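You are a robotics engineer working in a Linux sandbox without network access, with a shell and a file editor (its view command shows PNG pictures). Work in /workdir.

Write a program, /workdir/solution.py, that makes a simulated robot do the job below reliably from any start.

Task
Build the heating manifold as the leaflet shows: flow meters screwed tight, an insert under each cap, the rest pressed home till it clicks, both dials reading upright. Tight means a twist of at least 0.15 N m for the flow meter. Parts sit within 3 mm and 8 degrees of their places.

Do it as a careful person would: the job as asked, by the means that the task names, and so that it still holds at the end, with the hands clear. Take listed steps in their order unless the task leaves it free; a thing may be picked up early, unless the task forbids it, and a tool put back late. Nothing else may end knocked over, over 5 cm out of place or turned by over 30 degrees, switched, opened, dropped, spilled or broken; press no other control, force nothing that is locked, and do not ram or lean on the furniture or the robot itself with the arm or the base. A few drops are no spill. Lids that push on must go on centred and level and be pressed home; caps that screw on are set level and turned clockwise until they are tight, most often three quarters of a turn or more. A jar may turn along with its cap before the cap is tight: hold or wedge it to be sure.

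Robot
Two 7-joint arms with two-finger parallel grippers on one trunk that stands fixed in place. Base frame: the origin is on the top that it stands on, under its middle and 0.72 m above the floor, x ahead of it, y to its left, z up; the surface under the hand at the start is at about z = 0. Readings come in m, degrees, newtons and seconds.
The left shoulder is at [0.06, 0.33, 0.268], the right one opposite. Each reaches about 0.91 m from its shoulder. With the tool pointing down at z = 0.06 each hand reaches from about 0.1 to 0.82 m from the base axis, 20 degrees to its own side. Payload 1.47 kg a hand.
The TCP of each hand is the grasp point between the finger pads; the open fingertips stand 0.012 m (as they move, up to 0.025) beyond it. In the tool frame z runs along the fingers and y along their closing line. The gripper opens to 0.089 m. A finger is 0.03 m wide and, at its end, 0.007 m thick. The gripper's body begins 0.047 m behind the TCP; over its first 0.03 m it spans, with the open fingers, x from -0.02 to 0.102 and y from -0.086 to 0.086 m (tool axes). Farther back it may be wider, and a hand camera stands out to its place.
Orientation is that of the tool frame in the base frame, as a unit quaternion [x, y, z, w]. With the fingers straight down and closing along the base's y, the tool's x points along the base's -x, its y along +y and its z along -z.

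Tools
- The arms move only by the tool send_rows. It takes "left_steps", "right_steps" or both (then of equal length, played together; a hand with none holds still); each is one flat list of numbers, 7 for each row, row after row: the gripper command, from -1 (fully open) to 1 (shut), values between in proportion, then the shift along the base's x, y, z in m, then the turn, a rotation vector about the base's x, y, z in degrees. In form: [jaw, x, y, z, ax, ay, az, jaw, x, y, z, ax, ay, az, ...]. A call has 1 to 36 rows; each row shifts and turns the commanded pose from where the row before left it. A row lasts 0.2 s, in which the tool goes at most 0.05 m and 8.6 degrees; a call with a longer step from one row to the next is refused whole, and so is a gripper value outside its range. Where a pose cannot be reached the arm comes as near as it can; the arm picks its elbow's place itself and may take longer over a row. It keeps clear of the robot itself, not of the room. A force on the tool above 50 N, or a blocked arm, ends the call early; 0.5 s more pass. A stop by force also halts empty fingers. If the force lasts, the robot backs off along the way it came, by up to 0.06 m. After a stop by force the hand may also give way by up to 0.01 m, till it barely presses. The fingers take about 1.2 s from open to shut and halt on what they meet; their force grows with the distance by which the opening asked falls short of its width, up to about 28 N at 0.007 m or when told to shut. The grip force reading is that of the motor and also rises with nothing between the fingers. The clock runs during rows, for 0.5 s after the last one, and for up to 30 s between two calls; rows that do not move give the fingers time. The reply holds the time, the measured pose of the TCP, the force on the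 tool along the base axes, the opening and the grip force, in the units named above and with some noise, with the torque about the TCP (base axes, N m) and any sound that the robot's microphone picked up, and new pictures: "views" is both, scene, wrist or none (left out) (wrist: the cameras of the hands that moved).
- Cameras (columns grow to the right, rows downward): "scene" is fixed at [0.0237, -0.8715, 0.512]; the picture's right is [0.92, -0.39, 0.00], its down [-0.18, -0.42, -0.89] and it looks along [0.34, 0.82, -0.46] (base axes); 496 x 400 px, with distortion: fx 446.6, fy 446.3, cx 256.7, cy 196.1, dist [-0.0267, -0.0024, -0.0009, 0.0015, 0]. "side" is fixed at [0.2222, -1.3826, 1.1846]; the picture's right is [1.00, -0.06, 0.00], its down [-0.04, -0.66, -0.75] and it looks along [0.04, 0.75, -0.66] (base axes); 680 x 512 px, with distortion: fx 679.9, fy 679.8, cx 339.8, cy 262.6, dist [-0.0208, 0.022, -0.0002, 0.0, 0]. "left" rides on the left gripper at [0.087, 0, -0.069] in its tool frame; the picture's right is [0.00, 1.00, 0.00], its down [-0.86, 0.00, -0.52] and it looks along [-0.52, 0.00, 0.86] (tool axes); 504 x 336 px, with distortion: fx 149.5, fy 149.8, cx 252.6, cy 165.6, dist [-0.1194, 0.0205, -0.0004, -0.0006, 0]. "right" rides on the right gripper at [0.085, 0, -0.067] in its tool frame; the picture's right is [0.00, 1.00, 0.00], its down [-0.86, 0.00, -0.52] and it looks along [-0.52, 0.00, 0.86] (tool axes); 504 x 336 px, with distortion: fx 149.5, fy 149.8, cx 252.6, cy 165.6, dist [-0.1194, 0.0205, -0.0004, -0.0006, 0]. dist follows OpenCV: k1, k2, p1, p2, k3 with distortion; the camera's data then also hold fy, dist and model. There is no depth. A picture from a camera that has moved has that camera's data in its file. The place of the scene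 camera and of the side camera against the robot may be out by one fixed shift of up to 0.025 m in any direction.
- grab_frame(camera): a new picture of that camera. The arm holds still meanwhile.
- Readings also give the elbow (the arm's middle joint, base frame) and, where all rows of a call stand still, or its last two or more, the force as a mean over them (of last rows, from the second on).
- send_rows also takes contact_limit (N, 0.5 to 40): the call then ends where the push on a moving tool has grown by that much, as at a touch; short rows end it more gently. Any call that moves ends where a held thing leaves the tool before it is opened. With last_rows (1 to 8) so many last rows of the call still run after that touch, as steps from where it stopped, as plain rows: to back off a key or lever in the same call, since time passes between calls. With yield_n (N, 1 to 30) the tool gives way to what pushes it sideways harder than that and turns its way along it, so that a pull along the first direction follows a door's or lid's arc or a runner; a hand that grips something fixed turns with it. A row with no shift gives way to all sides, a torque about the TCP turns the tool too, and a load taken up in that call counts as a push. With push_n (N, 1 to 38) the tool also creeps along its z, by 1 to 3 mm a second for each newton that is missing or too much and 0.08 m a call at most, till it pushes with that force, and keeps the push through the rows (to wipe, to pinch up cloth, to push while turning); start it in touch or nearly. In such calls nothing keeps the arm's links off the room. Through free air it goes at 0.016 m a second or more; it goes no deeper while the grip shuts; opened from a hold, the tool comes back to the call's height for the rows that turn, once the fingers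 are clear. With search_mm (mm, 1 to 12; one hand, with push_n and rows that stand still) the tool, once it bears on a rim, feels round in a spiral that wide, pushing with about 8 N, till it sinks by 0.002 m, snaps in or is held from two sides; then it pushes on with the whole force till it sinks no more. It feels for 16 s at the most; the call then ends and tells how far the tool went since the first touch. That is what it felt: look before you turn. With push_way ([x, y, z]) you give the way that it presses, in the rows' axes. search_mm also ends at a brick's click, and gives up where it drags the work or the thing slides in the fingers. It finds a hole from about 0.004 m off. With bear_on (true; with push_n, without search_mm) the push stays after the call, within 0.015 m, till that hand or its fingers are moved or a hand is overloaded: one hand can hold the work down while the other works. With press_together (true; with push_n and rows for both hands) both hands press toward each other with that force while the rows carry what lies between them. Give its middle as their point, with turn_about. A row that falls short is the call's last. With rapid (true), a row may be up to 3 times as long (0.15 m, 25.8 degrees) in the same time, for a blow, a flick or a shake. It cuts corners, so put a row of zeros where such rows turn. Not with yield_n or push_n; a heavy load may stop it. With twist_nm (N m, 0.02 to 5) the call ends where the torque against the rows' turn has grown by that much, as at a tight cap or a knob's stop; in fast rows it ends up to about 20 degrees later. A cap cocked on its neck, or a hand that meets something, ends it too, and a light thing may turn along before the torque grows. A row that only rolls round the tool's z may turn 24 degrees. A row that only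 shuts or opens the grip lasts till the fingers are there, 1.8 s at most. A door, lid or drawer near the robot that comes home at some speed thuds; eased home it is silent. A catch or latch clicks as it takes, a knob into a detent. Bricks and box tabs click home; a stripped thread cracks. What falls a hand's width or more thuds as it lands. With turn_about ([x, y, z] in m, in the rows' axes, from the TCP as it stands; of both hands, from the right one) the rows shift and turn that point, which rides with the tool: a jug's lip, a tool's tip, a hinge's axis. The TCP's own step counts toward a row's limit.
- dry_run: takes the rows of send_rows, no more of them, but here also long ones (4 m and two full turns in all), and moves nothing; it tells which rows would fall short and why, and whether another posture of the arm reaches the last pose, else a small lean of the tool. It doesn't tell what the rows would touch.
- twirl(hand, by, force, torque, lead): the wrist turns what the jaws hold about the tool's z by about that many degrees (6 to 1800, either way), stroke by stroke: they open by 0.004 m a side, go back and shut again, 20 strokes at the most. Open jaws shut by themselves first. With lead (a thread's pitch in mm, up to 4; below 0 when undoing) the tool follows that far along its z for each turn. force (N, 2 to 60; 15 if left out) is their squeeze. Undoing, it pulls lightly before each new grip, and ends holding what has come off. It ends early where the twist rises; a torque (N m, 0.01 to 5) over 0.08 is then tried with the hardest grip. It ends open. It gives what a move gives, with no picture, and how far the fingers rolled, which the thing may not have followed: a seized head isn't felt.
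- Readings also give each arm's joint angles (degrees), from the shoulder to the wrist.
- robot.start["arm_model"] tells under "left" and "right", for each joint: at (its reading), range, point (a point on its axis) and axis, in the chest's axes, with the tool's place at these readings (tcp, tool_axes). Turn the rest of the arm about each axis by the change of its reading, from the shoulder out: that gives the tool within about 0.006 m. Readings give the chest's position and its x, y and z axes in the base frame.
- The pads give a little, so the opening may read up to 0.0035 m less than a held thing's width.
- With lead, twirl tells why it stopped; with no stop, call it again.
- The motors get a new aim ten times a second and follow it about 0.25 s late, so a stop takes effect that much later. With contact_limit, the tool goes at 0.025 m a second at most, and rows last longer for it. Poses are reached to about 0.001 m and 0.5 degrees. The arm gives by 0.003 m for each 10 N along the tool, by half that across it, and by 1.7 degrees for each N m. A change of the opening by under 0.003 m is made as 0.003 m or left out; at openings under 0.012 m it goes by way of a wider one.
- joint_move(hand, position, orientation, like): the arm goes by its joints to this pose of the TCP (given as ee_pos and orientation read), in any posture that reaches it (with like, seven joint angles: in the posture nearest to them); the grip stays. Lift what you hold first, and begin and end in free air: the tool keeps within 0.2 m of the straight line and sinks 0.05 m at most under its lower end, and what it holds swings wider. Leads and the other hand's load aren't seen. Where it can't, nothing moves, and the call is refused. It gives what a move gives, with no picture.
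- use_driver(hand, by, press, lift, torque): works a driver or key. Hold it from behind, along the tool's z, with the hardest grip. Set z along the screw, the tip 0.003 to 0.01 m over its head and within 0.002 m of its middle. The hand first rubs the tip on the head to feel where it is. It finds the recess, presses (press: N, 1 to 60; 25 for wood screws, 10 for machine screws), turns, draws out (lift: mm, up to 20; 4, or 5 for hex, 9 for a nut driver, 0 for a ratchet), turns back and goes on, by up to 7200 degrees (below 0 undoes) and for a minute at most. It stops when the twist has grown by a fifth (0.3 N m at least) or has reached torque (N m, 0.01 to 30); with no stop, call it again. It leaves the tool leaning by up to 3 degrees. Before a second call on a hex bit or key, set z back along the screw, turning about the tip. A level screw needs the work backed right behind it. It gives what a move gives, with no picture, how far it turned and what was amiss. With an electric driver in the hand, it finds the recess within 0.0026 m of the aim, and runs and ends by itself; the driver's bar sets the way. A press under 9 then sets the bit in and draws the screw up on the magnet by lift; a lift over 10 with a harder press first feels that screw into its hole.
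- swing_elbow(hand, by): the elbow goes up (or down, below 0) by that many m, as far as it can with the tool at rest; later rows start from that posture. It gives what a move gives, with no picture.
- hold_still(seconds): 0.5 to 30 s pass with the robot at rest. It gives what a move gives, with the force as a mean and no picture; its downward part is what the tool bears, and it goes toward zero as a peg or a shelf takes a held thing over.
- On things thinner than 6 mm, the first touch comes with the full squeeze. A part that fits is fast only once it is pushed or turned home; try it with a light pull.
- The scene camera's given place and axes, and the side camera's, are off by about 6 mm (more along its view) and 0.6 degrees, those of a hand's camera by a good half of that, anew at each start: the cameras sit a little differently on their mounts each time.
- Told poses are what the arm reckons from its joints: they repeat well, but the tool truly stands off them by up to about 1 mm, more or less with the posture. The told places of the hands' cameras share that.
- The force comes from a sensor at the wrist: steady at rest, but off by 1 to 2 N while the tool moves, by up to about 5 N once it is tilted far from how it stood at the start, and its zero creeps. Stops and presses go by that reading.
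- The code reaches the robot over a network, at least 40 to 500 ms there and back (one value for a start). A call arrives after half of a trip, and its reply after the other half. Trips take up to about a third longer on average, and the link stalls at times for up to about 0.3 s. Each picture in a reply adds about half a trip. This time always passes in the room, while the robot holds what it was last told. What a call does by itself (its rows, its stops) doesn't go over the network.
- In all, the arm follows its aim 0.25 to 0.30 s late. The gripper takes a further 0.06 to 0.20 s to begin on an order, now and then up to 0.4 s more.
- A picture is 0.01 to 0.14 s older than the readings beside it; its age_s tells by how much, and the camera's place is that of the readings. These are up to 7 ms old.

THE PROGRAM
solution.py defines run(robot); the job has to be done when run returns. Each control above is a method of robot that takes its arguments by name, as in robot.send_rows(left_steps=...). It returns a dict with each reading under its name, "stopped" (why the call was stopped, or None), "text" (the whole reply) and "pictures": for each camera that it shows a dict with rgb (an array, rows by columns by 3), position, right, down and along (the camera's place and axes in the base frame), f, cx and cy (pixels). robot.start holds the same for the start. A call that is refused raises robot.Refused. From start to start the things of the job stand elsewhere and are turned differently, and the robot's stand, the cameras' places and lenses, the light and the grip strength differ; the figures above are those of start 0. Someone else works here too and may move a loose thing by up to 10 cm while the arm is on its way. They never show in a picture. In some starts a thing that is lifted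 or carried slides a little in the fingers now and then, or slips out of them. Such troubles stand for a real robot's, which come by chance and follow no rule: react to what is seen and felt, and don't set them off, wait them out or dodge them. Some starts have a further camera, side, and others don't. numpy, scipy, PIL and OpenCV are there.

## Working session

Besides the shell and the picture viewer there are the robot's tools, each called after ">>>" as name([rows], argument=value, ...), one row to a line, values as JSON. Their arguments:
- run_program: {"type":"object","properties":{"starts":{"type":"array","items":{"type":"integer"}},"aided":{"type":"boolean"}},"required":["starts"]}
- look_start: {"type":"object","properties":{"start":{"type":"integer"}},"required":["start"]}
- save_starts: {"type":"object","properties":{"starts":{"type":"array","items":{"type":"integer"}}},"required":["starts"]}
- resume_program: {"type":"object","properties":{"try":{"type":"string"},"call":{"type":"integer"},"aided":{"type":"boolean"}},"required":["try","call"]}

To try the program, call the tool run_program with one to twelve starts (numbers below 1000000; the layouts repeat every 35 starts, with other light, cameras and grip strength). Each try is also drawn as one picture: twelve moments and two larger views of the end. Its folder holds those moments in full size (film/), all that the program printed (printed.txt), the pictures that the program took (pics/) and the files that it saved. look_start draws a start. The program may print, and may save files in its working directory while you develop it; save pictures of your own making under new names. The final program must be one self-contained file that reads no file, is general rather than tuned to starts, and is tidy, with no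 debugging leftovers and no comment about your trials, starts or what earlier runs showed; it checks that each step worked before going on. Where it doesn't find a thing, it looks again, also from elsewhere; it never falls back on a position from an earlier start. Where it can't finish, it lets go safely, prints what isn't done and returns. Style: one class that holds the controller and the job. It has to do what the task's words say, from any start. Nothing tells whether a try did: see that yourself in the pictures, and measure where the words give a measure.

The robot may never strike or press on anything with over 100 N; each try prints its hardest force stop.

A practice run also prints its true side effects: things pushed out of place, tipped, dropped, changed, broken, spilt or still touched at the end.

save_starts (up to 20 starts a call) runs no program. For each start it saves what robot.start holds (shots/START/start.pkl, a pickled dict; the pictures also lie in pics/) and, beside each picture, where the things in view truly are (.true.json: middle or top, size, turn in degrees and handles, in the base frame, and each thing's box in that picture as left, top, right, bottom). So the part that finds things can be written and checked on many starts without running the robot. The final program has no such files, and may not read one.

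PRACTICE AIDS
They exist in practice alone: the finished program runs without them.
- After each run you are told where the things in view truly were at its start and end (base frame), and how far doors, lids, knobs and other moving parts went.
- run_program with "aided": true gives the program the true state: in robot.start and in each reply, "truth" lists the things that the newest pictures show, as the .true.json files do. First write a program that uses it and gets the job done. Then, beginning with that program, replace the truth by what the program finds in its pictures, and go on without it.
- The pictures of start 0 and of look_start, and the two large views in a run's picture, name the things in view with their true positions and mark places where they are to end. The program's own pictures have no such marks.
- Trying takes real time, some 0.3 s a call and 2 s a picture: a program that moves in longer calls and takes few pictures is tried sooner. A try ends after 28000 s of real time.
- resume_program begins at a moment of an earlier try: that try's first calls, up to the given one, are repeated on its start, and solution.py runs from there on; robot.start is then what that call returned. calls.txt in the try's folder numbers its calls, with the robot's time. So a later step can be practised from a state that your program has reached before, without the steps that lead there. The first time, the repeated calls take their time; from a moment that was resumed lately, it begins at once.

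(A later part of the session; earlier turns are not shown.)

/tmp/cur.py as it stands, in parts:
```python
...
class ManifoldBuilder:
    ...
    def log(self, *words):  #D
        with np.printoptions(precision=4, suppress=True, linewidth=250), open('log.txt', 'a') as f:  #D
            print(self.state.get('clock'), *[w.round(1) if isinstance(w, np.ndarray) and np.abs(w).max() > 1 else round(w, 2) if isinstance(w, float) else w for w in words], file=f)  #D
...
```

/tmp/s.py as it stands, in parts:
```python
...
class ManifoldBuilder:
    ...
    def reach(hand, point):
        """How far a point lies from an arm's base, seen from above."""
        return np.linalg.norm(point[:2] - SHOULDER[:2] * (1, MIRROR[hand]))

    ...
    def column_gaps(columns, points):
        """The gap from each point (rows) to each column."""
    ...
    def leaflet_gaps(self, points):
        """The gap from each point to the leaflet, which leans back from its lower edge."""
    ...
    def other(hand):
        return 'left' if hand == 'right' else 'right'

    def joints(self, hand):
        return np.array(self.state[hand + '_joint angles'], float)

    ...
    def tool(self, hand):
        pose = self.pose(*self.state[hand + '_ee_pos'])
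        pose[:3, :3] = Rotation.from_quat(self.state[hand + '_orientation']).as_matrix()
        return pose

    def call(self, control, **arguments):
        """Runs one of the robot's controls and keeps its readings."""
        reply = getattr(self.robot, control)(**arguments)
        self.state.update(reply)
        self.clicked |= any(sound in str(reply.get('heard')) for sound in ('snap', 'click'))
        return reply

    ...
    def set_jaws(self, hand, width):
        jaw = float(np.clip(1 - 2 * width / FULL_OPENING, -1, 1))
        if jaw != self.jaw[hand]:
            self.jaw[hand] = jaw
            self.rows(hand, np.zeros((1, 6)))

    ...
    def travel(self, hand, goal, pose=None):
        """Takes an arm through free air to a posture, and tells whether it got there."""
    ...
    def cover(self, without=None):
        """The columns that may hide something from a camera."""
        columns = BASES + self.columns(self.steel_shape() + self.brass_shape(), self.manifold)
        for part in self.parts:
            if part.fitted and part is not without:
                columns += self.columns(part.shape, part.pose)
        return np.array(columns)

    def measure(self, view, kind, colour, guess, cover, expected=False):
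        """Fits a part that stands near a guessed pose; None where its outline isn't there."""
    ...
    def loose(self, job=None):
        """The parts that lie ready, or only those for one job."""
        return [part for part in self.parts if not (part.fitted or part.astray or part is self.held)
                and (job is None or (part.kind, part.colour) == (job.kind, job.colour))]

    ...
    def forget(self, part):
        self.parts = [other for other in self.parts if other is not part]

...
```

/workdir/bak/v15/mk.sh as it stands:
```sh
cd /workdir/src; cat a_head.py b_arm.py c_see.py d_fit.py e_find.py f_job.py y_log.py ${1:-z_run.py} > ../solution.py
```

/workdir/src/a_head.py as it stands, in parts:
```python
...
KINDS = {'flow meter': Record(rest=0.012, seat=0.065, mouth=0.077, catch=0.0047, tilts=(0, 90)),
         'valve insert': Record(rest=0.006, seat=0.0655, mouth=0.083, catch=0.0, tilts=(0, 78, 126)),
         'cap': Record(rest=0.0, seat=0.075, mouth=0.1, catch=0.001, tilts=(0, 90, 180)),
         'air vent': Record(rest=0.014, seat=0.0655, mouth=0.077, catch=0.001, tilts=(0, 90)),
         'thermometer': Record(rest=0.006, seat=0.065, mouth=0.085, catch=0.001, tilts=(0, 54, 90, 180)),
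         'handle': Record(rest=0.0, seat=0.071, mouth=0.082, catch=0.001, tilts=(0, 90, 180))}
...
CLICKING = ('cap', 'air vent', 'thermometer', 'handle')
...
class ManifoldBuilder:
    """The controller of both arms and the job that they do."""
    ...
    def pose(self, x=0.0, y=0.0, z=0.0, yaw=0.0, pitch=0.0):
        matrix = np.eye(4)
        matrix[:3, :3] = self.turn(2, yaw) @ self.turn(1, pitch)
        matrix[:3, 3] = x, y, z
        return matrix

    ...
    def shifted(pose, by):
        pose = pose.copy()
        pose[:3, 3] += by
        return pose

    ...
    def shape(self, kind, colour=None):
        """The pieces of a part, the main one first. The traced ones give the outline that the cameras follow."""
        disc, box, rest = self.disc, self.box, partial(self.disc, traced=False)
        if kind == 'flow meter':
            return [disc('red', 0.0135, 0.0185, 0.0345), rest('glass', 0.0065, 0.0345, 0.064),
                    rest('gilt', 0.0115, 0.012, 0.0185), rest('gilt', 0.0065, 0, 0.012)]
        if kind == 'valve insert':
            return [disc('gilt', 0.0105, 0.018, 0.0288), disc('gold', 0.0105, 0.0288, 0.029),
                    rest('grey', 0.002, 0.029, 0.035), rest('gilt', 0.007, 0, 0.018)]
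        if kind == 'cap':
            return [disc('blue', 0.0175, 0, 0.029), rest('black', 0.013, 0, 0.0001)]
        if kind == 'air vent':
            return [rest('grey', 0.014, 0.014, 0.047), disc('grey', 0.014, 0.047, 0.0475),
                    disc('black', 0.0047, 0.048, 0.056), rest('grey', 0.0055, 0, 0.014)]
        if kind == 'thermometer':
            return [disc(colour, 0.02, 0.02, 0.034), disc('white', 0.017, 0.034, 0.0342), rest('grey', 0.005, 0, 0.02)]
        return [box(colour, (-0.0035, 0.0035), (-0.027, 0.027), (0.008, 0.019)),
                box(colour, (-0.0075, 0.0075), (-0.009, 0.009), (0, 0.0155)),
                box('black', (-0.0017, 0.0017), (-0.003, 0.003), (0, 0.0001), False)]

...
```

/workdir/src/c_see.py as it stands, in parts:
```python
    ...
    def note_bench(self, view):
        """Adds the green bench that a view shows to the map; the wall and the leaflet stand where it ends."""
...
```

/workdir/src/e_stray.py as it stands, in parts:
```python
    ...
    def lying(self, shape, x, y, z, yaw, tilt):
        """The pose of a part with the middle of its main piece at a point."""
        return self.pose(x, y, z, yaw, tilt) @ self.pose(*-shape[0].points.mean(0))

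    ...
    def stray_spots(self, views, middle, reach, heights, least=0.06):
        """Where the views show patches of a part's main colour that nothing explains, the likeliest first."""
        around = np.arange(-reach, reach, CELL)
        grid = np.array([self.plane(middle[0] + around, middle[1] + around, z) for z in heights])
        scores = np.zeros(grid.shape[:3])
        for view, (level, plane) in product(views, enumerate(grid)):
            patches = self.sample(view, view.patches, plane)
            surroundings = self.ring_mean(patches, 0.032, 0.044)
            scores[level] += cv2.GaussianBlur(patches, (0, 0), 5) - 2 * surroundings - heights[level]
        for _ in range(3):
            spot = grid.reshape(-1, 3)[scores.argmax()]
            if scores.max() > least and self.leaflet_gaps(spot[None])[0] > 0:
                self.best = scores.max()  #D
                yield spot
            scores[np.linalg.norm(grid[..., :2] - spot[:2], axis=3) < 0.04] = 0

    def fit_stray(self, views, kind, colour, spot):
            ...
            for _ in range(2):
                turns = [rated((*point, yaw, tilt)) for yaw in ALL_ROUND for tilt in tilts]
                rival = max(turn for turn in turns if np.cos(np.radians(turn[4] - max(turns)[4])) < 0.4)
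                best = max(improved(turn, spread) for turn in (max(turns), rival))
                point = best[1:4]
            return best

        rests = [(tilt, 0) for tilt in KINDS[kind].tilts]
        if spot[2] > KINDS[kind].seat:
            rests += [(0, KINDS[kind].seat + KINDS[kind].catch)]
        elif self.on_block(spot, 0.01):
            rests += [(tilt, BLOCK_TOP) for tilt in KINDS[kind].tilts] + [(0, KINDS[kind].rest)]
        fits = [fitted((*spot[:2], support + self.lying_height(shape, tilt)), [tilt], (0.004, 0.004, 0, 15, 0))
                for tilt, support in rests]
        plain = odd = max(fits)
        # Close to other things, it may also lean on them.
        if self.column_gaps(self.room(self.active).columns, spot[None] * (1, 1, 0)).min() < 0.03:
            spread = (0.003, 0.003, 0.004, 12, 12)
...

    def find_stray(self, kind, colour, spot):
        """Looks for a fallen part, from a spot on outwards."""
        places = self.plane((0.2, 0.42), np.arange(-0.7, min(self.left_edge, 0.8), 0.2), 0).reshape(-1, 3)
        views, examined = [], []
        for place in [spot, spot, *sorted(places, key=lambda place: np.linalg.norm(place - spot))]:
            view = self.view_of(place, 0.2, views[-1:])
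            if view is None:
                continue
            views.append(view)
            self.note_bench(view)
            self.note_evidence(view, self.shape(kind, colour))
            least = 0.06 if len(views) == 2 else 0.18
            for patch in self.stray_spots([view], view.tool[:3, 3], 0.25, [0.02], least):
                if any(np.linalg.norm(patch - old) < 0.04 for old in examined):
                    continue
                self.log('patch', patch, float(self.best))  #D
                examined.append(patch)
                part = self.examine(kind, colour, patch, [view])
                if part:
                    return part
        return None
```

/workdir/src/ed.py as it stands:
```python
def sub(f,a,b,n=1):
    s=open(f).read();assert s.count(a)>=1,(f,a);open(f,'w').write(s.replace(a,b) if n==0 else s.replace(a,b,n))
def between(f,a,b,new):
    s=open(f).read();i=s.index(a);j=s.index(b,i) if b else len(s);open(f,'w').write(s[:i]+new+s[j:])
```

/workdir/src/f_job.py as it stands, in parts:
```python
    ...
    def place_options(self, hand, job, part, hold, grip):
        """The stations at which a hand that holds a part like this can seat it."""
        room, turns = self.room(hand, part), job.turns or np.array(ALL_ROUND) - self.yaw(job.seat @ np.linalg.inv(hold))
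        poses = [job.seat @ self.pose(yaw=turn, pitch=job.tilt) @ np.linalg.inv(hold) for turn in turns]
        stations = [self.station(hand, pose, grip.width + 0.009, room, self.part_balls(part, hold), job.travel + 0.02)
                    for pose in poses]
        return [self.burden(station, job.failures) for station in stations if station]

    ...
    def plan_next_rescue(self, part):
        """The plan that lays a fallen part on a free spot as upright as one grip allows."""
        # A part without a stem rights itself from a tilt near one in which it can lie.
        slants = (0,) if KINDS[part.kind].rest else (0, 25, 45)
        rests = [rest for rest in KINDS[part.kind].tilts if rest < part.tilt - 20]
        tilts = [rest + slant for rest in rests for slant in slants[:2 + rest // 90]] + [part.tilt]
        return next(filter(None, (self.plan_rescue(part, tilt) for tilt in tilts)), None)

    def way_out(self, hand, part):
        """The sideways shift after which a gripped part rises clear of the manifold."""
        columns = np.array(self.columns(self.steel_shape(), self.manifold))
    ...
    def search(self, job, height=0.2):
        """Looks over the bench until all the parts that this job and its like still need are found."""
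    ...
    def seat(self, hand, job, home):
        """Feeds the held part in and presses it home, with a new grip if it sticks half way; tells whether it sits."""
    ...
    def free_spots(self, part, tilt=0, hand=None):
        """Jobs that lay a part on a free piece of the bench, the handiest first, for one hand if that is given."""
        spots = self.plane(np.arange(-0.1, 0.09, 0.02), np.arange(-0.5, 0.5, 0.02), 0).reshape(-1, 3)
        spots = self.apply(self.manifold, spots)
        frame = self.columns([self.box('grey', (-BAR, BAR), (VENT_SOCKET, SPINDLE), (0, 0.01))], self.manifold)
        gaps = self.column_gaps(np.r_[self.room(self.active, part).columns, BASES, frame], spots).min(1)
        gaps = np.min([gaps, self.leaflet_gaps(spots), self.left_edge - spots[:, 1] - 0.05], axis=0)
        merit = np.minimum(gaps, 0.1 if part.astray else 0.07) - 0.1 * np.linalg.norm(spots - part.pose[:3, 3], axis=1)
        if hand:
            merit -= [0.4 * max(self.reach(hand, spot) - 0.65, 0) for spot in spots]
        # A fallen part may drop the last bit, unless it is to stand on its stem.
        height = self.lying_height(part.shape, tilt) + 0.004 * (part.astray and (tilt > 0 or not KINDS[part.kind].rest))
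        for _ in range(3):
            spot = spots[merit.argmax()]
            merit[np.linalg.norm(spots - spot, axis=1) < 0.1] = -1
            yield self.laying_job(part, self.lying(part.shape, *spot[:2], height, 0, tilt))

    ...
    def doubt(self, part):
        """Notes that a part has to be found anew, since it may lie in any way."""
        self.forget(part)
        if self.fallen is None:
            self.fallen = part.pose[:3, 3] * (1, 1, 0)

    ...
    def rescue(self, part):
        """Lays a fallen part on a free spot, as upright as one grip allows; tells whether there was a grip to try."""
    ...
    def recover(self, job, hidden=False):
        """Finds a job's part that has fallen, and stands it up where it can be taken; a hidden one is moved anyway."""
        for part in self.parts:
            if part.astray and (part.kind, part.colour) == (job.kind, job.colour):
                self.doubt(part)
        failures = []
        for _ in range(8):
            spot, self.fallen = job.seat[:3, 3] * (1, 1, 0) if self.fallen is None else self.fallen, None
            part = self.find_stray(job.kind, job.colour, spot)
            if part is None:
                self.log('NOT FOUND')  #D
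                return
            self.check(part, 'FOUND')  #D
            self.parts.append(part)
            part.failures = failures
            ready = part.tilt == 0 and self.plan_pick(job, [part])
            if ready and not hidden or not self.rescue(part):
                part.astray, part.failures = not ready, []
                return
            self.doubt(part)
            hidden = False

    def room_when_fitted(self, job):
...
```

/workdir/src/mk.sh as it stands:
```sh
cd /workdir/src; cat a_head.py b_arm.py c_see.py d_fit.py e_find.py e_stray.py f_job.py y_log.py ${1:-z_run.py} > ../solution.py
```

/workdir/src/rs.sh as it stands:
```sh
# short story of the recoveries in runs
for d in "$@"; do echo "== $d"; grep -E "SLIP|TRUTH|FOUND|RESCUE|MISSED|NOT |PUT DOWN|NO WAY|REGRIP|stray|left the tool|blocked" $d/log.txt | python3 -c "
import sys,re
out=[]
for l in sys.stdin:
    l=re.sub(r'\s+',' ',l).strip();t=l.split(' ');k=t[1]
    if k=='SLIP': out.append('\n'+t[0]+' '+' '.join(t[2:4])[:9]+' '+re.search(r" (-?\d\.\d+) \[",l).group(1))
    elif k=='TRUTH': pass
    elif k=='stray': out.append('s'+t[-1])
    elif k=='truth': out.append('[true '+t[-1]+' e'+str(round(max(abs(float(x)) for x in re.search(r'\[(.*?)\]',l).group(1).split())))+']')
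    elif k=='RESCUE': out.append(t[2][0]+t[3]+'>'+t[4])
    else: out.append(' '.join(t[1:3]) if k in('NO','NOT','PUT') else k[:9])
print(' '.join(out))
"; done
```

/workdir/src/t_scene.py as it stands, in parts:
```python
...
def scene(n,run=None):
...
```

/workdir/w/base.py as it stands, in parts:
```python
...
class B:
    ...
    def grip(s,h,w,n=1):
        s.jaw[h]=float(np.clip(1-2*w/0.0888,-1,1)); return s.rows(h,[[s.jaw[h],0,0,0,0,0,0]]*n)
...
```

```bash
cd /workdir/src; python - <<'E'
from ed import sub,between
sub('e_stray.py','''    def find_stray(self, kind, colour, spot):
        """Looks for a fallen part, from a spot on outwards."""
        places =''','''    def find_stray(self, job, spot):
        """Looks for a job's fallen part, from a spot on outwards."""
        kind, colour = job.kind, job.colour
        places =''')
sub('e_stray.py','''            views.append(view)
            self.note_bench(view)
''','''            # A grey part that has dropped into its own socket shows against the steel by its outline only.
            in_socket = colour is None and kind in CLICKING and self.measure(view, kind, colour, job.seat, self.cover(), True)
            if in_socket:
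                return in_socket
            views.append(view)
            self.note_bench(view)
'''.replace("colour is None and kind in CLICKING","kind == 'air vent'"))
sub('e_stray.py','''            if scores.max() > least and self.leaflet_gaps(spot[None])[0] > 0:''','''            if scores.max() > least and self.leaflet_gaps(spot[None])[0] > 0 and spot[1] < self.left_edge:''')
sub('e_stray.py','''        if spot[2] > KINDS[kind].seat:
''','''        if spot[2] > KINDS[kind].seat and self.column_gaps(self.cover(), spot[None] * (1, 1, 0)).min() < 0.01:
''')
sub('f_job.py','self.find_stray(job.kind, job.colour, spot)','self.find_stray(job, spot)')
sub('f_job.py','''            if ready and not hidden or not self.rescue(part):
                part.astray, part.failures = not ready, []
                return
            self.doubt(part)
            hidden = False
''','''            if (hidden or not ready) and self.rescue(part):
                self.doubt(part)
                hidden = False
            elif ready:
                part.astray, part.failures = False, []
                return
''')
sub('f_job.py','''            part.failures = failures
''','''            part.astray, part.failures = True, failures
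''')
sub('f_job.py','''        tilts = [rest + slant for rest in rests for slant in slants[:2 + rest // 90]] + [part.tilt]
''','''        tilts = [rest + slant for rest in rests for slant in slants[:2 + rest // 90]]
        # After a failed try, it is first moved as it lies, for which far more grips will do.
        failed = sum(np.linalg.norm(pose[:2, 3] - part.pose[:2, 3]) < 0.06 for _, pose in part.failures)
        tilts.insert(0 if failed % 2 else len(tilts), part.tilt)
''')
E
sh mk.sh; grep -n "def recover" -A32 f_job.py; cat > t_22.py <<'E'
from t_scene import *
r,b=scene(22)
for job in b.jobs: job.seat=b.manifold@job.seat
for j in b.jobs[:14]:
    p=b.loose(j)[0];p.fitted=True;p.pose=j.seat
b.forget(p);b.active='right';sh=b.shape('air vent')
P=b.lying(sh,0.211,-0.332,0.014,34+90,90)
part=Record(kind='air vent',colour=None,shape=sh,pose=P,tilt=90,fitted=False,astray=True,failures=[]);b.parts.append(part)
for k in range(6):
    t0=time.time();p=b.plan_next_rescue(part);print(p.hand,p.style,round(p.job.tilt),round(p.cost),p.joints.round(),p.job.seat[:2,3].round(2),round(time.time()-t0));part.failures.append((p.hand,p.pose))
E
python t_22.py; awk '$1>1270 && $1<1292' ../runs/040_start22/log.txt | cut -c1-250
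```

```text
560:    def recover(self, job, hidden=False):
561-        """Finds a job's part that has fallen, and stands it up where it can be taken; a hidden one is moved anyway."""
562-        for part in self.parts:
563-            if part.astray and (part.kind, part.colour) == (job.kind, job.colour):
564-                self.doubt(part)
565-        failures = []
566-        for _ in range(8):
567-            spot, self.fallen = job.seat[:3, 3] * (1, 1, 0) if self.fallen is None else self.fallen, None
568-            part = self.find_stray(job, spot)
569-            if part is None:
570-                self.log('NOT FOUND')  #D
571-                return
572-            self.check(part, 'FOUND')  #D
573-            self.parts.append(part)
574-            part.astray, part.failures = True, failures
575-            ready = part.tilt == 0 and self.plan_pick(job, [part])
576-            if (hidden or not ready) and self.rescue(part):
577-                self.doubt(part)
578-                hidden = False
579-            elif ready:
580-                part.astray, part.failures = False, []
581-                return
582-
583-    def room_when_fitted(self, job):
584-        """The parts as they will stand when a job's turn has come."""
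585-        earlier = self.jobs[:next(i for i, other in enumerate(self.jobs) if other is job)]
586-        fitted = [Record(shape=self.shape(other.kind, other.colour), pose=other.seat, fitted=True) for other in earlier]
587-        return [part for part in self.loose() if part.kind == job.kind] + fitted
588-
589-    def make_room(self, job):
590-        """Lays a job's part aside where the parts fitted before it would hem it in."""
591-        self.search(job)
592-        present, self.parts = self.parts, self.room_when_fitted(job)
right (0, 45, -0.009, 0.008) 0 152 [ 83.  10.   0. 168. 140. -47.  -2.] [ 0.32 -0.3 ] 0
left (-19, 0, np.float64(0.0), 0.008) 90 -20 [77. 51. -0. 65.  1. 64.  2.] [ 0.19 -0.3 ] 2
right (180, -30, 0.005, 0.004) 0 238 [102. -13. -32. 172. 137. -47. 165.] [ 0.32 -0.3 ] 1
left (176, 0, np.float64(0.0025000000000000022), 0.008) 90 1 [  76.   52.    2.   64.   -2.   65. -162.] [ 0.19 -0.3 ] 3
right (180, -15, -0.005, 0.004) 0 269 [ 48. -22.  -6. 169. 152. -39. 122.] [ 0.32 -0.3 ] 1
left (41, 0, np.float64(0.0), 0.008) 90 20 [77. 51. -0. 65.  1. 64. 62.] [ 0.19 -0.3 ] 3
1273.3     send_rows r [ 0.3388 -0.3484  0.1248] [  -2  -30   -2  163   -1   47 -153]  F [1.4, -1.0, 0.0] w 0.0381 
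1275.3     joint_move r [ 0.5817 -0.3658  0.6213] [   0  -25   -3  115   -5   21 -150] 4.0 F [-1.7, -3.0, -2.6] w 0.0381 
1281.6     joint_move r [ 0.4569 -0.0668  0.4963] [ 41 -25   1 115 154 -20 119] 3.0 F [-1.6, -2.4, -3.1] w 0.0381 
1284.2     joint_move r [ 0.2054 -0.3213  0.0878] [ 50 -23  -7 169 152 -39 121] 1.0 F [0.9, -1.5, -0.1] w 0.0381 
1287.6     send_rows r [ 0.2054 -0.323   0.0507] [ 48 -13  -2 171 147 -29 132]  F [1.0, -1.4, 0.2] w 0.0381 
1288.5     send_rows r [ 0.2054 -0.323   0.0507] [ 48 -13  -2 171 147 -29 132]  F [0.9, -1.3, 0.3] w 0.0381 
1288.5 MISSED
1289.9     send_rows r [ 0.2047 -0.3232  0.0881] [ 49 -23  -7 169 152 -39 121]  F [1.0, -1.2, 0.1] w 0.0381 
```

```bash
cd /workdir/src; python - <<'E'
from ed import sub,between
sub('f_job.py','''            merit -= [0.4 * max(self.reach(hand, spot) - 0.65, 0) for spot in spots]
''','''            reach = np.array([[self.reach(arm, spot) for spot in spots] for arm in (hand, self.other(hand))])
            merit -= 0.4 * np.maximum(reach[0] - 0.65, 0) + np.maximum(0.25 - reach.min(0), 0)
''')
sub('e_stray.py','''            in_socket = kind == 'air vent' and self.measure(view, kind, colour, job.seat, self.cover(), True)
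            if in_socket:
                return in_socket
''','''            part = kind == 'air vent' and self.measure(view, kind, colour, job.seat, self.cover(), True)
            if part:
                return part
''')
E
sh mk.sh; python t_22.py; (python t_res.py > ../w/res_new3.txt; diff ../w/res_new2.txt ../w/res_new3.txt | grep '^>' | cut -c1-150; grep -c OK ../w/res_new2.txt ../w/res_new3.txt)
cat > z_seat.py <<'E'

def run(robot):
    b=ManifoldBuilder(robot);rng=np.random.default_rng(int(abs(robot.start['pictures']['left']['rgb'].sum())%100000)+SEED)
    chosen={int(rng.choice(g)) for g in ((0,1,2,3),(4,5,6,7),(8,9,10,11),(12,13),(14,15),(16,17))}|{13}
    carry=b.carry
    def slipping(hand,job):
        k=[i for i,j in enumerate(b.jobs) if j is job]
        if not k or k[0] not in chosen: return carry(hand,job)
        chosen.remove(k[0]);part=b.held
        o=min(b.place_options(hand,job,part,part.hold,part.grip),key=lambda o:o.cost+0.05*np.linalg.norm(o.joints-b.joints(hand)))
        b.travel(hand,o.joints,b.shifted(o.hover,(*rng.normal(0,0.0012,2),0)))
        b.log('SLIP',job.kind,job.colour,b.tool(hand)[:3,3])
        b.set_jaws(hand,part.grip.width+0.006);b.call('hold_still',seconds=2);b.set_jaws(hand,0)
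        return None,None
    b.carry=slipping;b.run()
SEED=2
E
```

```text
right (0, 45, -0.009, 0.008) 0 152 [ 83.  10.   0. 168. 140. -47.  -2.] [ 0.32 -0.3 ] 0
left (-19, 0, np.float64(0.0), 0.008) 90 -31 [77. 51. -0. 65.  1. 64.  2.] [ 0.29 -0.3 ] 3
right (180, -30, 0.005, 0.004) 0 238 [102. -13. -32. 172. 137. -47. 165.] [ 0.32 -0.3 ] 1
left (176, 0, np.float64(0.0025000000000000022), 0.008) 90 1 [  76.   52.    2.   64.   -2.   65. -162.] [ 0.29 -0.3 ] 3
right (180, -15, -0.005, 0.004) 0 269 [ 48. -22.  -6. 169. 152. -39. 122.] [ 0.32 -0.3 ] 1
left (41, 0, np.float64(0.0), 0.008) 90 20 [77. 51. -0. 65.  1. 64. 62.] [ 0.29 -0.3 ] 4
> 0 handl 90 [133 -28] r179/0/0/1>90(65,b0.0) r0/60/-9/1>-0(253,b0.0) OK(84) 4s
> 11 flow  90 [ 42 167] NONE 20s
> 12 handl 180 [123 -81] r264/0/-15/1>180(130,b0.3) l180/0/-9/1>115(137,b0.0) l180/0/-5/4>25(112,b0.0) OK(63) 5s
> 14 air v 90 [ 123 -156] r264/0/0/8>90(1,b0.0) l0/45/-9/8>-0(101,b0.0) OK(28) 4s
> 15 air v 90 [ 120 -149] r472/8/-2/8>90(53,b0.0) r0/45/-9/8>-0(99,b0.0) OK(29) 5s
> 16 cap 180 [-179 -169] l0/45/-5/1>90(157,b0.0) r180/-30/0/1>-0(207,b0.0) OK(30) 3s
> 18 cap 90 [-155 -166] l180/0/0/8>25(74,b0.0) OK(33) 1s
> 19 valve 78 [ 37 243] NONE 15s
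> 20 valve 78 [ -8 310] l180/-30/5/1>-0(105,b0.0) OK(45) 2s
> 21 valve 78 [ 27 142] r180/-15/0/1>-0(147,b0.0) OK(48) 2s
> 23 flow  90 [-170  329] l357/-30/5/4>90(78,b0.3) l0/60/-9/8>-0(95,b0.0) OK(27) 8s
> 24 flow  90 [ 11 309] l109/-8/5/4>90(138,b0.0) l180/-30/5/4>-0(104,b0.0) OK(28) 12s
> 27 air v 90 [  56 -223] r108/0/0/8>90(-5,b0.0) r0/45/-9/8>-0(103,b0.0) OK(31) 3s
> 31 cap 90 [-149 -143] l180/-15/0/8>25(29,b0.0) OK(60) 1s
> 34 valve 78 [-57 133] r3/0/13/1>78(100,b0.6) r180/-15/0/4>-0(95,b0.0) OK(59) 8s
> 36 flow  90 [ -8 161] l77/0/0/8>90(22,b0.0) l0/60/-9/8>-0(101,b0.0) OK(28) 3s
> 41 air v 90 [  96 -234] r0/45/-9/8>-0(96,b0.0) OK(65) 1s
> 42 air v 90 [ 305 -523] r180/-15/-5/4>-0(145,b0.0) OK(55) 1s
> 43 cap 90 [11 37] r98/0/-2/8>90(34,b0.6) r180/-15/-18/1>-0(293,b0.0) OK(30) 5s
> 45 cap 180 [-188 -433] r180/-30/0/1>90(115,b0.0) r180/-15/-18/4>-0(194,b0.0) OK(61) 2s
> 46 valve 78 [-53 156] r-47/0/15/4>78(85,b0.0) r180/-15/0/4>-0(99,b0.0) OK(73) 8s
> 49 flow  90 [117 407] l180/-15/-14/1>-0(201,b0.0) OK(29) 1s
> 50 flow  90 [150 362] r180/-30/5/4>-0(116,b0.0) OK(55) 1s
> 51 flow  90 [ 69 324] l180/-30/5/4>-0(125,b0.0) OK(89) 2s
../w/res_new2.txt:45
../w/res_new3.txt:45
```

```bash
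cd /workdir/src; sh mk.sh z_seat.py; cat > rs.py <<'E'
import sys,re
for d in sys.argv[1:]:
    print('==',d);out=[]
    for l in open(d+'/log.txt'):
        l=re.sub(r'\s+',' ',l).strip();t=l.split(' ');k=t[1]
        if k=='SLIP': out.append('\n'+t[0]+' SLIP '+' '.join(t[2:4])[:12])
        elif k=='TRUTH' or k=='JOB': pass
        elif k=='stray': out.append('s'+t[-1])
        elif k=='truth' and t[2]=='FOUND': out.append('[true '+t[-1]+' e'+str(round(max(abs(float(x)) for x in re.search(r'\[(.*?)\]',l).group(1).split())))+']')
        elif k=='RESCUE': out.append(t[2][0]+t[3]+'>'+t[4])
        elif k in('NO','NOT','PUT','LET'): out.append(' '.join(t[1:3]))
        elif k in('MISSED','REGRIP','LOST','SHIFTED','PULLED'): out.append(k)
        elif 'left the tool' in l: out.append('(left)')
        elif 'passed its limit' in l: out.append('FORCE@'+t[0])
    print(' '.join(out))
E
rm rs.sh; python rs.py ../runs/040_start3
```

```text
== ../runs/040_start3

393.0 SLIP flow meter LOST s0.61 [true 90 e1] l90>90 s0.61 [true 90 e0] l90>0 s0.84 [true 0 e2] 
689.4 SLIP valve insert LOST s0.71 [true 78 e0] l78>0 s0.63 [true 0 e1] 
906.1 SLIP cap blue LOST s0.84 [true 90 e2] l90>0 s0.84 [true 90 e3] l90>0 s0.94 [true 90 e1] l90>0 s0.95 [true 0 e1] 
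1070.5 SLIP air vent LOST s0.65 [true 90 e2] r90>90 s0.75 [true 90 e1] l90>0 s0.76 [true 0 e1] 
1235.0 SLIP thermometer  LOST s0.71 [true 54 e3] l54>0 s0.77 [true 0 e1] 
1385.7 SLIP handle red LOST s0.72 [true 90 e0] r90>90 s0.76 [true 90 e1] l90>25 s0.81 [true 0 e1] NOT SEATED PUT DOWN s0.81 [true 0 e464]
```

>>> run_program(starts=[28,5], aided=true)

```text
start 28: the program ran to its end; ended at 1548 s after 759 calls; force stops 0; side effects: none; picture: runs/041_start28/film.png
truly, at the start (base frame, m): valve insert middle [0.22, 0.59, 0.024], turned -126.0 degrees; valve insert middle [0.187, 0.546, 0.024], turned -126.0 degrees; valve insert middle [0.155, 0.501, 0.024], turned -126.0 degrees; valve insert middle [0.122, 0.457, 0.024], turned -126.0 degrees; flow meter middle [0.268, 0.554, 0.044], turned -126.0 degrees; blue valve cap middle [0.17, -0.134, 0.015], turned -92.0 degrees; flow meter middle [0.236, 0.51, 0.044], turned -126.0 degrees; blue valve cap middle [0.114, 0.011, 0.015], turned -80.0 degrees; flow meter middle [0.203, 0.466, 0.044], turned -126.0 degrees; blue valve cap middle [0.338, -0.191, 0.015], turned -117.0 degrees; flow meter middle [0.17, 0.421, 0.044], turned -126.0 degrees; blue valve cap middle [0.264, -0.103, 0.015], turned -63.0 degrees; air vent middle [0.413, -0.274, 0.043], turned -75.0 degrees; red thermometer middle [0.354, -0.291, 0.023], turned -75.0 degrees; red handle middle [0.441, -0.067, 0.01], turned -109.0 degrees; air vent middle [0.433, -0.344, 0.043], turned -75.0 degrees
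truly, at the end (base frame, m): valve insert middle [0.258, 0.025, 0.083], turned -23.0 degrees; valve insert middle [0.258, 0.08, 0.083], turned 128.0 degrees; valve insert middle [0.258, 0.19, 0.083], turned -116.0 degrees; flow meter middle [0.388, 0.025, 0.097], turned 132.0 degrees; blue valve cap middle [0.258, 0.08, 0.09], turned -76.0 degrees; flow meter middle [0.388, 0.08, 0.097], turned 130.0 degrees; blue valve cap middle [0.258, 0.19, 0.09], turned -17.0 degrees; flow meter middle [0.388, 0.19, 0.097], turned 13.0 degrees; blue valve cap middle [0.258, 0.135, 0.09], turned -102.0 degrees; flow meter middle [0.388, 0.135, 0.097], turned 57.0 degrees; blue valve cap middle [0.258, 0.025, 0.09], turned -48.0 degrees; air vent middle [0.388, -0.038, 0.094], turned -44.0 degrees; red thermometer middle [0.388, 0.252, 0.082], turned -91.0 degrees; red handle middle [0.388, 0.315, 0.081], turned -90.0 degrees; air vent middle [0.258, -0.038, 0.094], turned 11.0 degrees; blue thermometer middle [0.258, 0.252, 0.082], turned -89.0 degrees

start 5: the program ran to its end; ended at 2447 s after 1137 calls; force stops 1, the hardest at 50 N; side effects: none; picture: runs/041_start5/film.png
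truly, at the start (base frame, m): valve insert middle [0.283, 0.5, 0.024], turned -104.0 degrees; valve insert middle [0.27, 0.446, 0.024], turned -104.0 degrees; valve insert middle [0.256, 0.393, 0.024], turned -104.0 degrees; valve insert middle [0.243, 0.34, 0.024], turned -104.0 degrees; flow meter middle [0.341, 0.485, 0.044], turned -104.0 degrees; blue valve cap middle [0.137, -0.212, 0.015], turned -57.0 degrees; flow meter middle [0.328, 0.432, 0.044], turned -104.0 degrees; blue valve cap middle [0.1, -0.128, 0.015], turned -122.0 degrees; flow meter middle [0.315, 0.379, 0.044], turned -104.0 degrees; blue valve cap middle [0.211, -0.238, 0.015], turned -72.0 degrees; flow meter middle [0.301, 0.325, 0.044], turned -104.0 degrees; blue valve cap middle [0.338, -0.266, 0.015], turned -115.0 degrees; air vent middle [0.274, -0.383, 0.043], turned -68.0 degrees; red thermometer middle [0.216, -0.407, 0.023], turned -68.0 degrees; red handle middle [0.357, -0.191, 0.01], turned -108.0 degrees; air vent middle [0.301, -0.45, 0.043], turned -68.0 degrees
truly, at the end (base frame, m): valve insert middle [0.258, 0.035, 0.083], turned 166.0 degrees; valve insert middle [0.258, 0.09, 0.083], turned -178.0 degrees; valve insert middle [0.258, -0.02, 0.083], turned -169.0 degrees; valve insert middle [0.258, -0.075, 0.083], turned -119.0 degrees; flow meter middle [0.388, -0.075, 0.097], turned -177.0 degrees; blue valve cap middle [0.258, 0.09, 0.09], turned -132.0 degrees; flow meter middle [0.388, -0.02, 0.097], turned 170.0 degrees; blue valve cap middle [0.258, 0.035, 0.09], turned -76.0 degrees; flow meter middle [0.388, 0.035, 0.097], turned -9.0 degrees; blue valve cap middle [0.258, -0.02, 0.09], turned -59.0 degrees; flow meter middle [0.388, 0.09, 0.097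], turned -115.0 degrees; blue valve cap middle [0.258, -0.075, 0.09], turned -122.0 degrees; air vent middle [0.388, -0.138, 0.094], turned -49.0 degrees; red thermometer middle [0.388, 0.152, 0.082], turned -90.0 degrees; red handle middle [0.388, 0.215, 0.081], turned -89.0 degrees; air vent middle [0.258, -0.138, 0.094], turned -147.0 degrees
```

```bash
cd /workdir/src; python rs.py ../runs/041_start28 ../runs/041_start5; cat ../runs/041_start*/printed.txt
```

```text
== ../runs/041_start28

310.4 SLIP flow meter SHIFTED PUT DOWN SHIFTED SHIFTED s0.75 [true 0 e2] 
610.0 SLIP valve insert LOST s0.68 [true 78 e1] r78>0 s0.61 [true 0 e0] SHIFTED PUT DOWN (left) LOST s0.43 [true 0 e6] l147>126 s0.65 [true 78 e1] l78>0 s0.77 [true 0 e1] 
1002.2 SLIP cap blue LOST s1.44 [true 0 e1] 
1098.3 SLIP air vent (left) LOST [true 0 e1] NOT SEATED NOT SEATED PUT DOWN s0.49 [true 90 e2] l90>0 s0.7 [true 0 e1] 
1259.9 SLIP thermometer  LOST s0.72 [true 54 e1] l54>0 s0.82 [true 0 e1] 
1423.5 SLIP handle blue LOST s0.72 [true 0 e190] l90>25 s0.87 [true 0 e275] PUT DOWN LET GO s2.29 [true 0 e130]
== ../runs/041_start5

300.2 SLIP flow meter LOST s0.69 [true 90 e1] r90>0 s0.79 [true 0 e1] 
648.2 SLIP valve insert LOST s0.43 [true 143 e1] r145>145 s0.36 [true 143 e1] r126>78 s0.68 [true 78 e2] r78>78 s0.66 [true 79 e1] r78>0 s0.72 [true 0 e1] 
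932.7 SLIP cap blue LOST s1.24 [true 0 e1] 
1150.0 SLIP air vent LOST s0.36 [true 90 e1] r90>0 s0.19 s-0.07 s0.12 s0.25 s0.11 s-0.61 s-1.0 NOT FOUND s0.02 s0.16 s-0.64 s0.1 NOT FOUND 
1522.1 SLIP thermometer  LOST s0.7 [true 180 e1] r180>180 s0.68 [true 180 e3] l180>90 FORCE@1586.0 s0.73 [true 180 e2] r180>180 MISSED s0.65 [true 180 e2] l180>90 s0.71 [true 90 e1] l90>90 MISSED s0.74 [true 90 e1] r90>0 MISSED s0.73 [true 90 e2] l90>90 MISSED s0.7 [true 90 e1] r90>0 MISSED s0.69 [true 90 e1] r90>0 MISSED s0.69 [true 90 e1] r90>90 MISSED s0.71 [true 90 e1] r90>0 MISSED s0.74 [true 90 e1] l90>90 MISSED s0.73 [true 90 e0] r90>0 MISSED s0.51 [true 90 e1] l90>90 MISSED s0.75 [true 90 e1] r90>0 s0.81 [true 0 e2] 
2118.8 SLIP handle red LOST s2.38 [true 16 e5] PULLED REGRIP s0.46 [true 90 e2] r90>0 s0.74 [true 0 e2]
```

```bash
cd /workdir/src; L=../runs/041_start5/log.txt; awk '$1>1150 && $1<1235' $L | grep -v " view " | cut -c1-210 | head -40; echo ...; awk '$1>1575 && $1<1592' $L | cut -c1-250; echo ...; grep -E "RESCUE|MISSED|truth FOUND|TRUTH" $L | awk '$1>1520 && $1<2100' | cut -c1-200
```

```text
1151.2     send_rows r [ 0.2566 -0.1335  0.1464] [ 45 -33   0 161   0  52 -15]  F [-0.5, 0.8, -0.3] w 0.0348 {'heard': 'thud'}
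1153.9     hold_still r [ 0.2567 -0.1335  0.1464] [ 45 -33   0 161   0  52 -15]  F [-0.6, 0.6, -0.2] w 0.0348 
1155.4     send_rows r [ 0.2567 -0.1335  0.1464] [ 45 -33   0 161   0  52 -15]  F [-0.3, 0.6, -0.3] w 0.0 
1155.4 LOST air vent
1155.4 TRUTH [('air vent', [0.388, -0.138, 0.094], 0), ('air vent', [0.266, -0.227, 0.015], 90)]
1157.0     joint_move r [ 0.2622 -0.1364  0.2002] [ 44 -38   0 154   0  63 -16] 1.0 F [-0.6, 1.1, -0.4] w 0.0 
1157.0 patch [ 0.2662 -0.2284  0.02  ] 0.61
1158.9     joint_move r [ 0.317  -0.2196  0.1246] [ 23 -30   0 163   0  47 -37] 1.0 F [-0.3, 0.9, -0.1] w 0.0 
1162.0     joint_move r [ 0.3194 -0.2237  0.1248] [  24  -30   -2  163   -1   47 -127] 2.0 F [-0.5, 0.8, -0.3] w 0.0 
1162.0 stray air vent [ 0.2649 -0.2292  0.014 ] [272.7  90. ] 665 [ 0.2649 -0.2292  0.014 ] [272.7  90. ] 665 0.36
1162.0 truth FOUND air vent err [-1.2 -0.2 -1. ] yaw -177.3 3.0 tilt 90
1162.0 RESCUE right 90 0 (0, 45, -0.009, 0.008) 125 [ 0.3821 -0.313   0.    ] [  -0.7  -25.3  -12.7  173.7   48.    55.7 -141. ]
1165.2     send_rows r [ 0.3194 -0.2237  0.1248] [  24  -30   -2  163   -1   47 -127]  F [-0.6, 0.8, -0.1] w 0.0381 
1166.7     joint_move r [ 0.2456 -0.221   0.1459] [  11  -43   -7  168   24   66 -134] 1.0 F [-0.1, 0.5, 0.1] w 0.0381 
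1168.1     joint_move r [ 0.2649 -0.2348  0.0877] [   0  -26  -14  174   47   56 -140] 1.0 F [-0.1, 0.4, 0.0] w 0.0381 
1171.5     send_rows r [ 0.2659 -0.2351  0.032 ] [   6   -7  -16  171   63   48 -159]  F [-0.6, 0.2, 0.3] w 0.0381 
1172.4     send_rows r [ 0.2647 -0.2345  0.0331] [   6   -7  -16  171   62   49 -158]  F [-0.6, 0.5, 0.1] w 0.0381 
1173.7     send_rows r [ 0.2648 -0.2345  0.0331] [   6   -7  -16  171   62   49 -158]  F [-0.4, 0.7, 0.6] w 0.0285 
1175.5     send_rows r [ 0.2647 -0.235   0.0746] [   2  -21  -15  173   50   54 -144]  F [-0.5, 0.8, -0.8] w 0.0285 
1175.5 place air vent [ 0.3821 -0.313   0.    ] 1 [  2.   28.3   0.  112.8   1.1  83.9   1.5]
1178.1     joint_move r [ 0.3046 -0.2492  0.1719] [  1 -12  -6 143  25  84 -71] 1.0 F [-0.1, 0.4, -0.7] w 0.0285 
1180.6     joint_move r [ 0.4004 -0.3133  0.0565] [  2  28   0 112   1  84   1] 0.0 F [0.0, 0.9, -0.5] w 0.0285 
1182.3     send_rows r [ 0.4002 -0.3125  0.0412] [  2  30   0 113   2  82   1]  F [-0.1, 0.8, -0.8] w 0.0285 
1184.2     send_rows r [ 0.4011 -0.3126  0.0351] [  2  31   0 112   1  81   2]  F [-0.2, 0.9, 0.8] w 0.0285 {'stopped': "the force on the tool changed by as much as was asked; the commanded pose now lies on the
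1184.2 seated [ 0.6  0.4 -1.1]
1185.6     send_rows r [ 0.401  -0.3126  0.0351] [  2  31   0 112   1  81   2]  F [-0.3, 1.1, -0.1] w 0.0389 
1186.9     send_rows r [ 0.4009 -0.3124  0.0897] [  2  24   0 112   1  88   2]  F [-0.3, 1.0, -0.2] w 0.0389 
1186.9 fitted None
1186.9 truth fitted air vent err [ 0.1 -1.  -0.5] yaw 90.0 -101.0 tilt 180
1189.3     joint_move r [ 0.3617 -0.3134  0.1999] [  3 -32   1 151   0  61   3] 1.0 F [-0.5, 0.5, -0.2] w 0.0389 
1189.3 patch [ 0.3757 -0.3114  0.02  ] 0.66
1191.2     joint_move r [ 0.3558 -0.3115  0.1255] [  3 -26   1 160   0  46   3] 1.0 F [-0.3, 0.4, 0.0] w 0.0389 
1194.4     joint_move r [ 0.3754 -0.3315  0.1251] [  1 -21  -2 156   0  45 -90] 2.0 F [-0.4, 0.3, 0.0] w 0.0389 
1194.4 stray air vent [ 0.3828 -0.3115  0.0305] [227.9   0. ] 329 [ 0.3828 -0.3115  0.0305] [227.9   0. ] 329 0.19
1197.3     joint_move r [ 0.3819 -0.3332  0.2004] [  1 -28  -2 148  -1  60 -90] 2.0 F [-0.6, 0.9, -0.4] w 0.0389 
1197.3 patch [ 0.2019 -0.4612  0.02  ] 0.07
1199.8     joint_move r [ 0.2458 -0.54    0.1254] [ -48  -30    0  162    0   47 -108] 1.0 F [-0.3, 0.5, -0.1] w 0.0389 
1204.4     joint_move r [ 0.2803 -0.503   0.125 ] [-38 -30   0 163   0  47  52] 1.0 F [-0.4, 0.5, -0.6] w 0.0389 
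1204.4 stray air vent [ 0.2433 -0.4688  0.0305] [255.5   0. ] -80 [ 0.2417 -0.4703  0.0298] [369.4  25.9] -35 -0.07
1210.2     joint_move r [ 0.4102 -0.2829  0.2002] [  7 -21   1 142   0  58  68] 1.0 F [-0.8, 0.5, -0.4] w 0.0389 
...
1580.6     joint_move r [ 0.2456 -0.3302  0.6283] [  0 -20   0  59   0 140   0] 1.0 F [0.3, 0.6, -0.2] w 0.0492 
1582.4     send_rows l [0.2461 0.3302 0.6281] [  0 -20   0  59   0 140   0]  F [0.2, -0.6, -0.4] w 0.05 
1582.4 REFUSED [  0.5 -19.6  -0.2  59.3  -0.2 140.3   0.2] [ 38.6   6.7   2.9  65.6  41.4  62.7 -27.6]
1582.4 REFUSED [  0.5 -19.6  -0.2  59.3  -0.2 140.3   0.2] [ 36.5   4.   -4.   67.6  25.7  54.6 -30.9]
1586.0     joint_move l [0.703  0.0191 0.4881] [ 17  26   3  57  24  61 -18] 25.0 F [-0.2, -0.3, 0.5] w 0.05 {'stopped': 'stopped (left hand): the force on the tool passed its limit at 50 N (the readings are from after the stop)', 'stops so far': '1,
1588.5     joint_move l [0.2461 0.3302 0.6278] [  1 -20  -1  59   0 140   0] 1.0 F [-0.2, -0.5, -0.6] w 0.05 {'stops so far': '1, the hardest at 50 N'}
1591.3     joint_move r [ 0.3802 -0.3124  0.2005] [  3 -28   0 148   0  60   3] 0.0 F [0.3, 0.7, -0.2] w 0.0492 {'stops so far': '1, the hardest at 50 N'}
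1591.3 view right
1591.3 patch [ 0.4062 -0.3124  0.02  ] 0.76
...
1527.9 TRUTH [('red thermometer', [0.299, 0.184, 0.017], 180)]
1535.0 truth FOUND red thermometer err [-0.9 -0.9  0.2] yaw 75.0 -54.0 tilt 180
1535.0 RESCUE right 180 180 (0, 0, -0.005, 0.004) 23 [ 0.4021 -0.313   0.0382] [ 64.6  26.7   0.  102.9   0.2  50.4  64.5]
1574.7 truth FOUND red thermometer err [-2.8  0.5  0.2] yaw -44.4 155.0 tilt 180
1574.7 RESCUE left 180 90 (0, 60, -0.014, 0.004) 162 [ 0.3551 -0.313   0.024 ] [ 76.8  62.9   6.   71.9  83.1 -45.  -55.5]
1596.2 truth FOUND red thermometer err [-2.1 -0.1  0.2] yaw 46.1 155.0 tilt 180
1596.2 RESCUE right 180 180 (0, 0, 0, 0.004) 20 [ 0.4021 -0.313   0.0382] [   2.8   -8.8    0.   154.2   -0.2   34.6 -147. ]
1608.2 MISSED
1616.0 truth FOUND red thermometer err [-2.4 -0.3  0.2] yaw -46.3 155.0 tilt 180
1616.0 RESCUE left 180 90 (180, -45, 0.009, 0.001) 208 [ 0.3551 -0.313   0.024 ] [ 71.1  53.9   3.6  69.7 -57.8  57.2 -73.5]
1660.0 truth FOUND red thermometer err [-1.1 -1.4  0. ] yaw -113.4 66.0 tilt 90
1660.0 RESCUE left 90 90 (173, 8, np.float64(0.0), 0.008) -10 [ 0.3551 -0.313   0.024 ] [63.7 57.1 -0.  55.1 -3.5 61.3 36. ]
1676.2 MISSED
1690.9 truth FOUND red thermometer err [-1.4 -0.6  0. ] yaw -116.3 66.0 tilt 90
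1690.9 RESCUE right 90 0 (180, -30, 0, 0.008) 94 [ 0.3821 -0.313   0.    ] [ -5.1   9.4   0.  130.2  10.5  69.   15. ]
1699.3 MISSED
1707.9 truth FOUND red thermometer err [-1.6 -1.7  0. ] yaw -113.1 66.0 tilt 90
1707.9 RESCUE left 90 90 (353, -8, np.float64(0.0), 0.008) 5 [ 0.3551 -0.313   0.024 ] [  63.6   57.1    2.    55.    -7.    61.4 -142.5]
1726.5 MISSED
1741.0 truth FOUND red thermometer err [-0.9 -1.   0. ] yaw -113.5 66.0 tilt 90
1741.0 RESCUE right 90 0 (180, -45, 0.005, 0.008) 108 [ 0.3821 -0.313   0.    ] [ -7.   21.9   0.  116.4  12.3  85.7  10.5]
1750.2 MISSED
1823.8 truth FOUND red thermometer err [-1.4 -0.5  0. ] yaw -114.2 66.0 tilt 90
1823.8 RESCUE right 90 0 (180, -30, 0, 0.008) 63 [ 0.3821 -0.313   0.    ] [ -4.7   9.7   0.  129.7  10.3  69.4  13.5]
1832.9 MISSED
1841.7 truth FOUND red thermometer err [-0.9 -0.6  0. ] yaw -114.6 66.0 tilt 90
1841.7 RESCUE right 90 90 (175, 0, np.float64(0.0), 0.008) -30 [ 0.3551 -0.313   0.024 ] [  2.3 -12.8   0.  156.3   0.9  36.6  31.5]
1854.3 MISSED
1862.3 truth FOUND red thermometer err [-1.1 -0.9  0. ] yaw -113.7 66.0 tilt 90
1862.3 RESCUE right 90 0 (180, -45, 0.005, 0.008) 93 [ 0.3821 -0.313   0.    ] [ -6.7  21.8   0.  116.6  11.   85.3  12. ]
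1872.7 MISSED
1881.6 truth FOUND red thermometer err [-1.1 -1.   0. ] yaw -114.8 66.0 tilt 90
1881.6 RESCUE left 90 90 (175, 8, np.float64(0.0), 0.008) -41 [ 0.3551 -0.313   0.024 ] [63.7 57.  -0.  55.2 -3.5 61.2 36. ]
1896.9 MISSED
1910.8 truth FOUND red thermometer err [-0.5 -0.1  0. ] yaw -113.6 66.0 tilt 90
1910.8 RESCUE right 90 0 (0, 45, 0, 0.008) 124 [ 0.3821 -0.313   0.    ] [ -19.8   23.4   13.9  115.8    7.7   84.6 -165. ]
1919.6 MISSED
1928.3 truth FOUND red thermometer err [-0.6  0.2  0. ] yaw -113.6 66.0 tilt 90
1928.3 RESCUE left 90 90 (353, -8, np.float64(0.0), 0.008) -25 [ 0.3551 -0.313   0.024 ] [  63.7   56.7   -0.    55.9   -3.7   60.9 -144. ]
1946.4 MISSED
1961.6 truth FOUND red thermometer err [-1.1 -1.2  0. ] yaw -112.3 66.0 tilt 90
1961.6 RESCUE right 90 0 (0, 60, -0.005, 0.008) 142 [ 0.3821 -0.313   0.    ] [ -19.6   36.2   13.3  102.4    7.7  100.1 -165. ]
1996.0 truth FOUND red thermometer err [-1.6  0.9  0. ] yaw -118.0 -6.0 tilt 0
```

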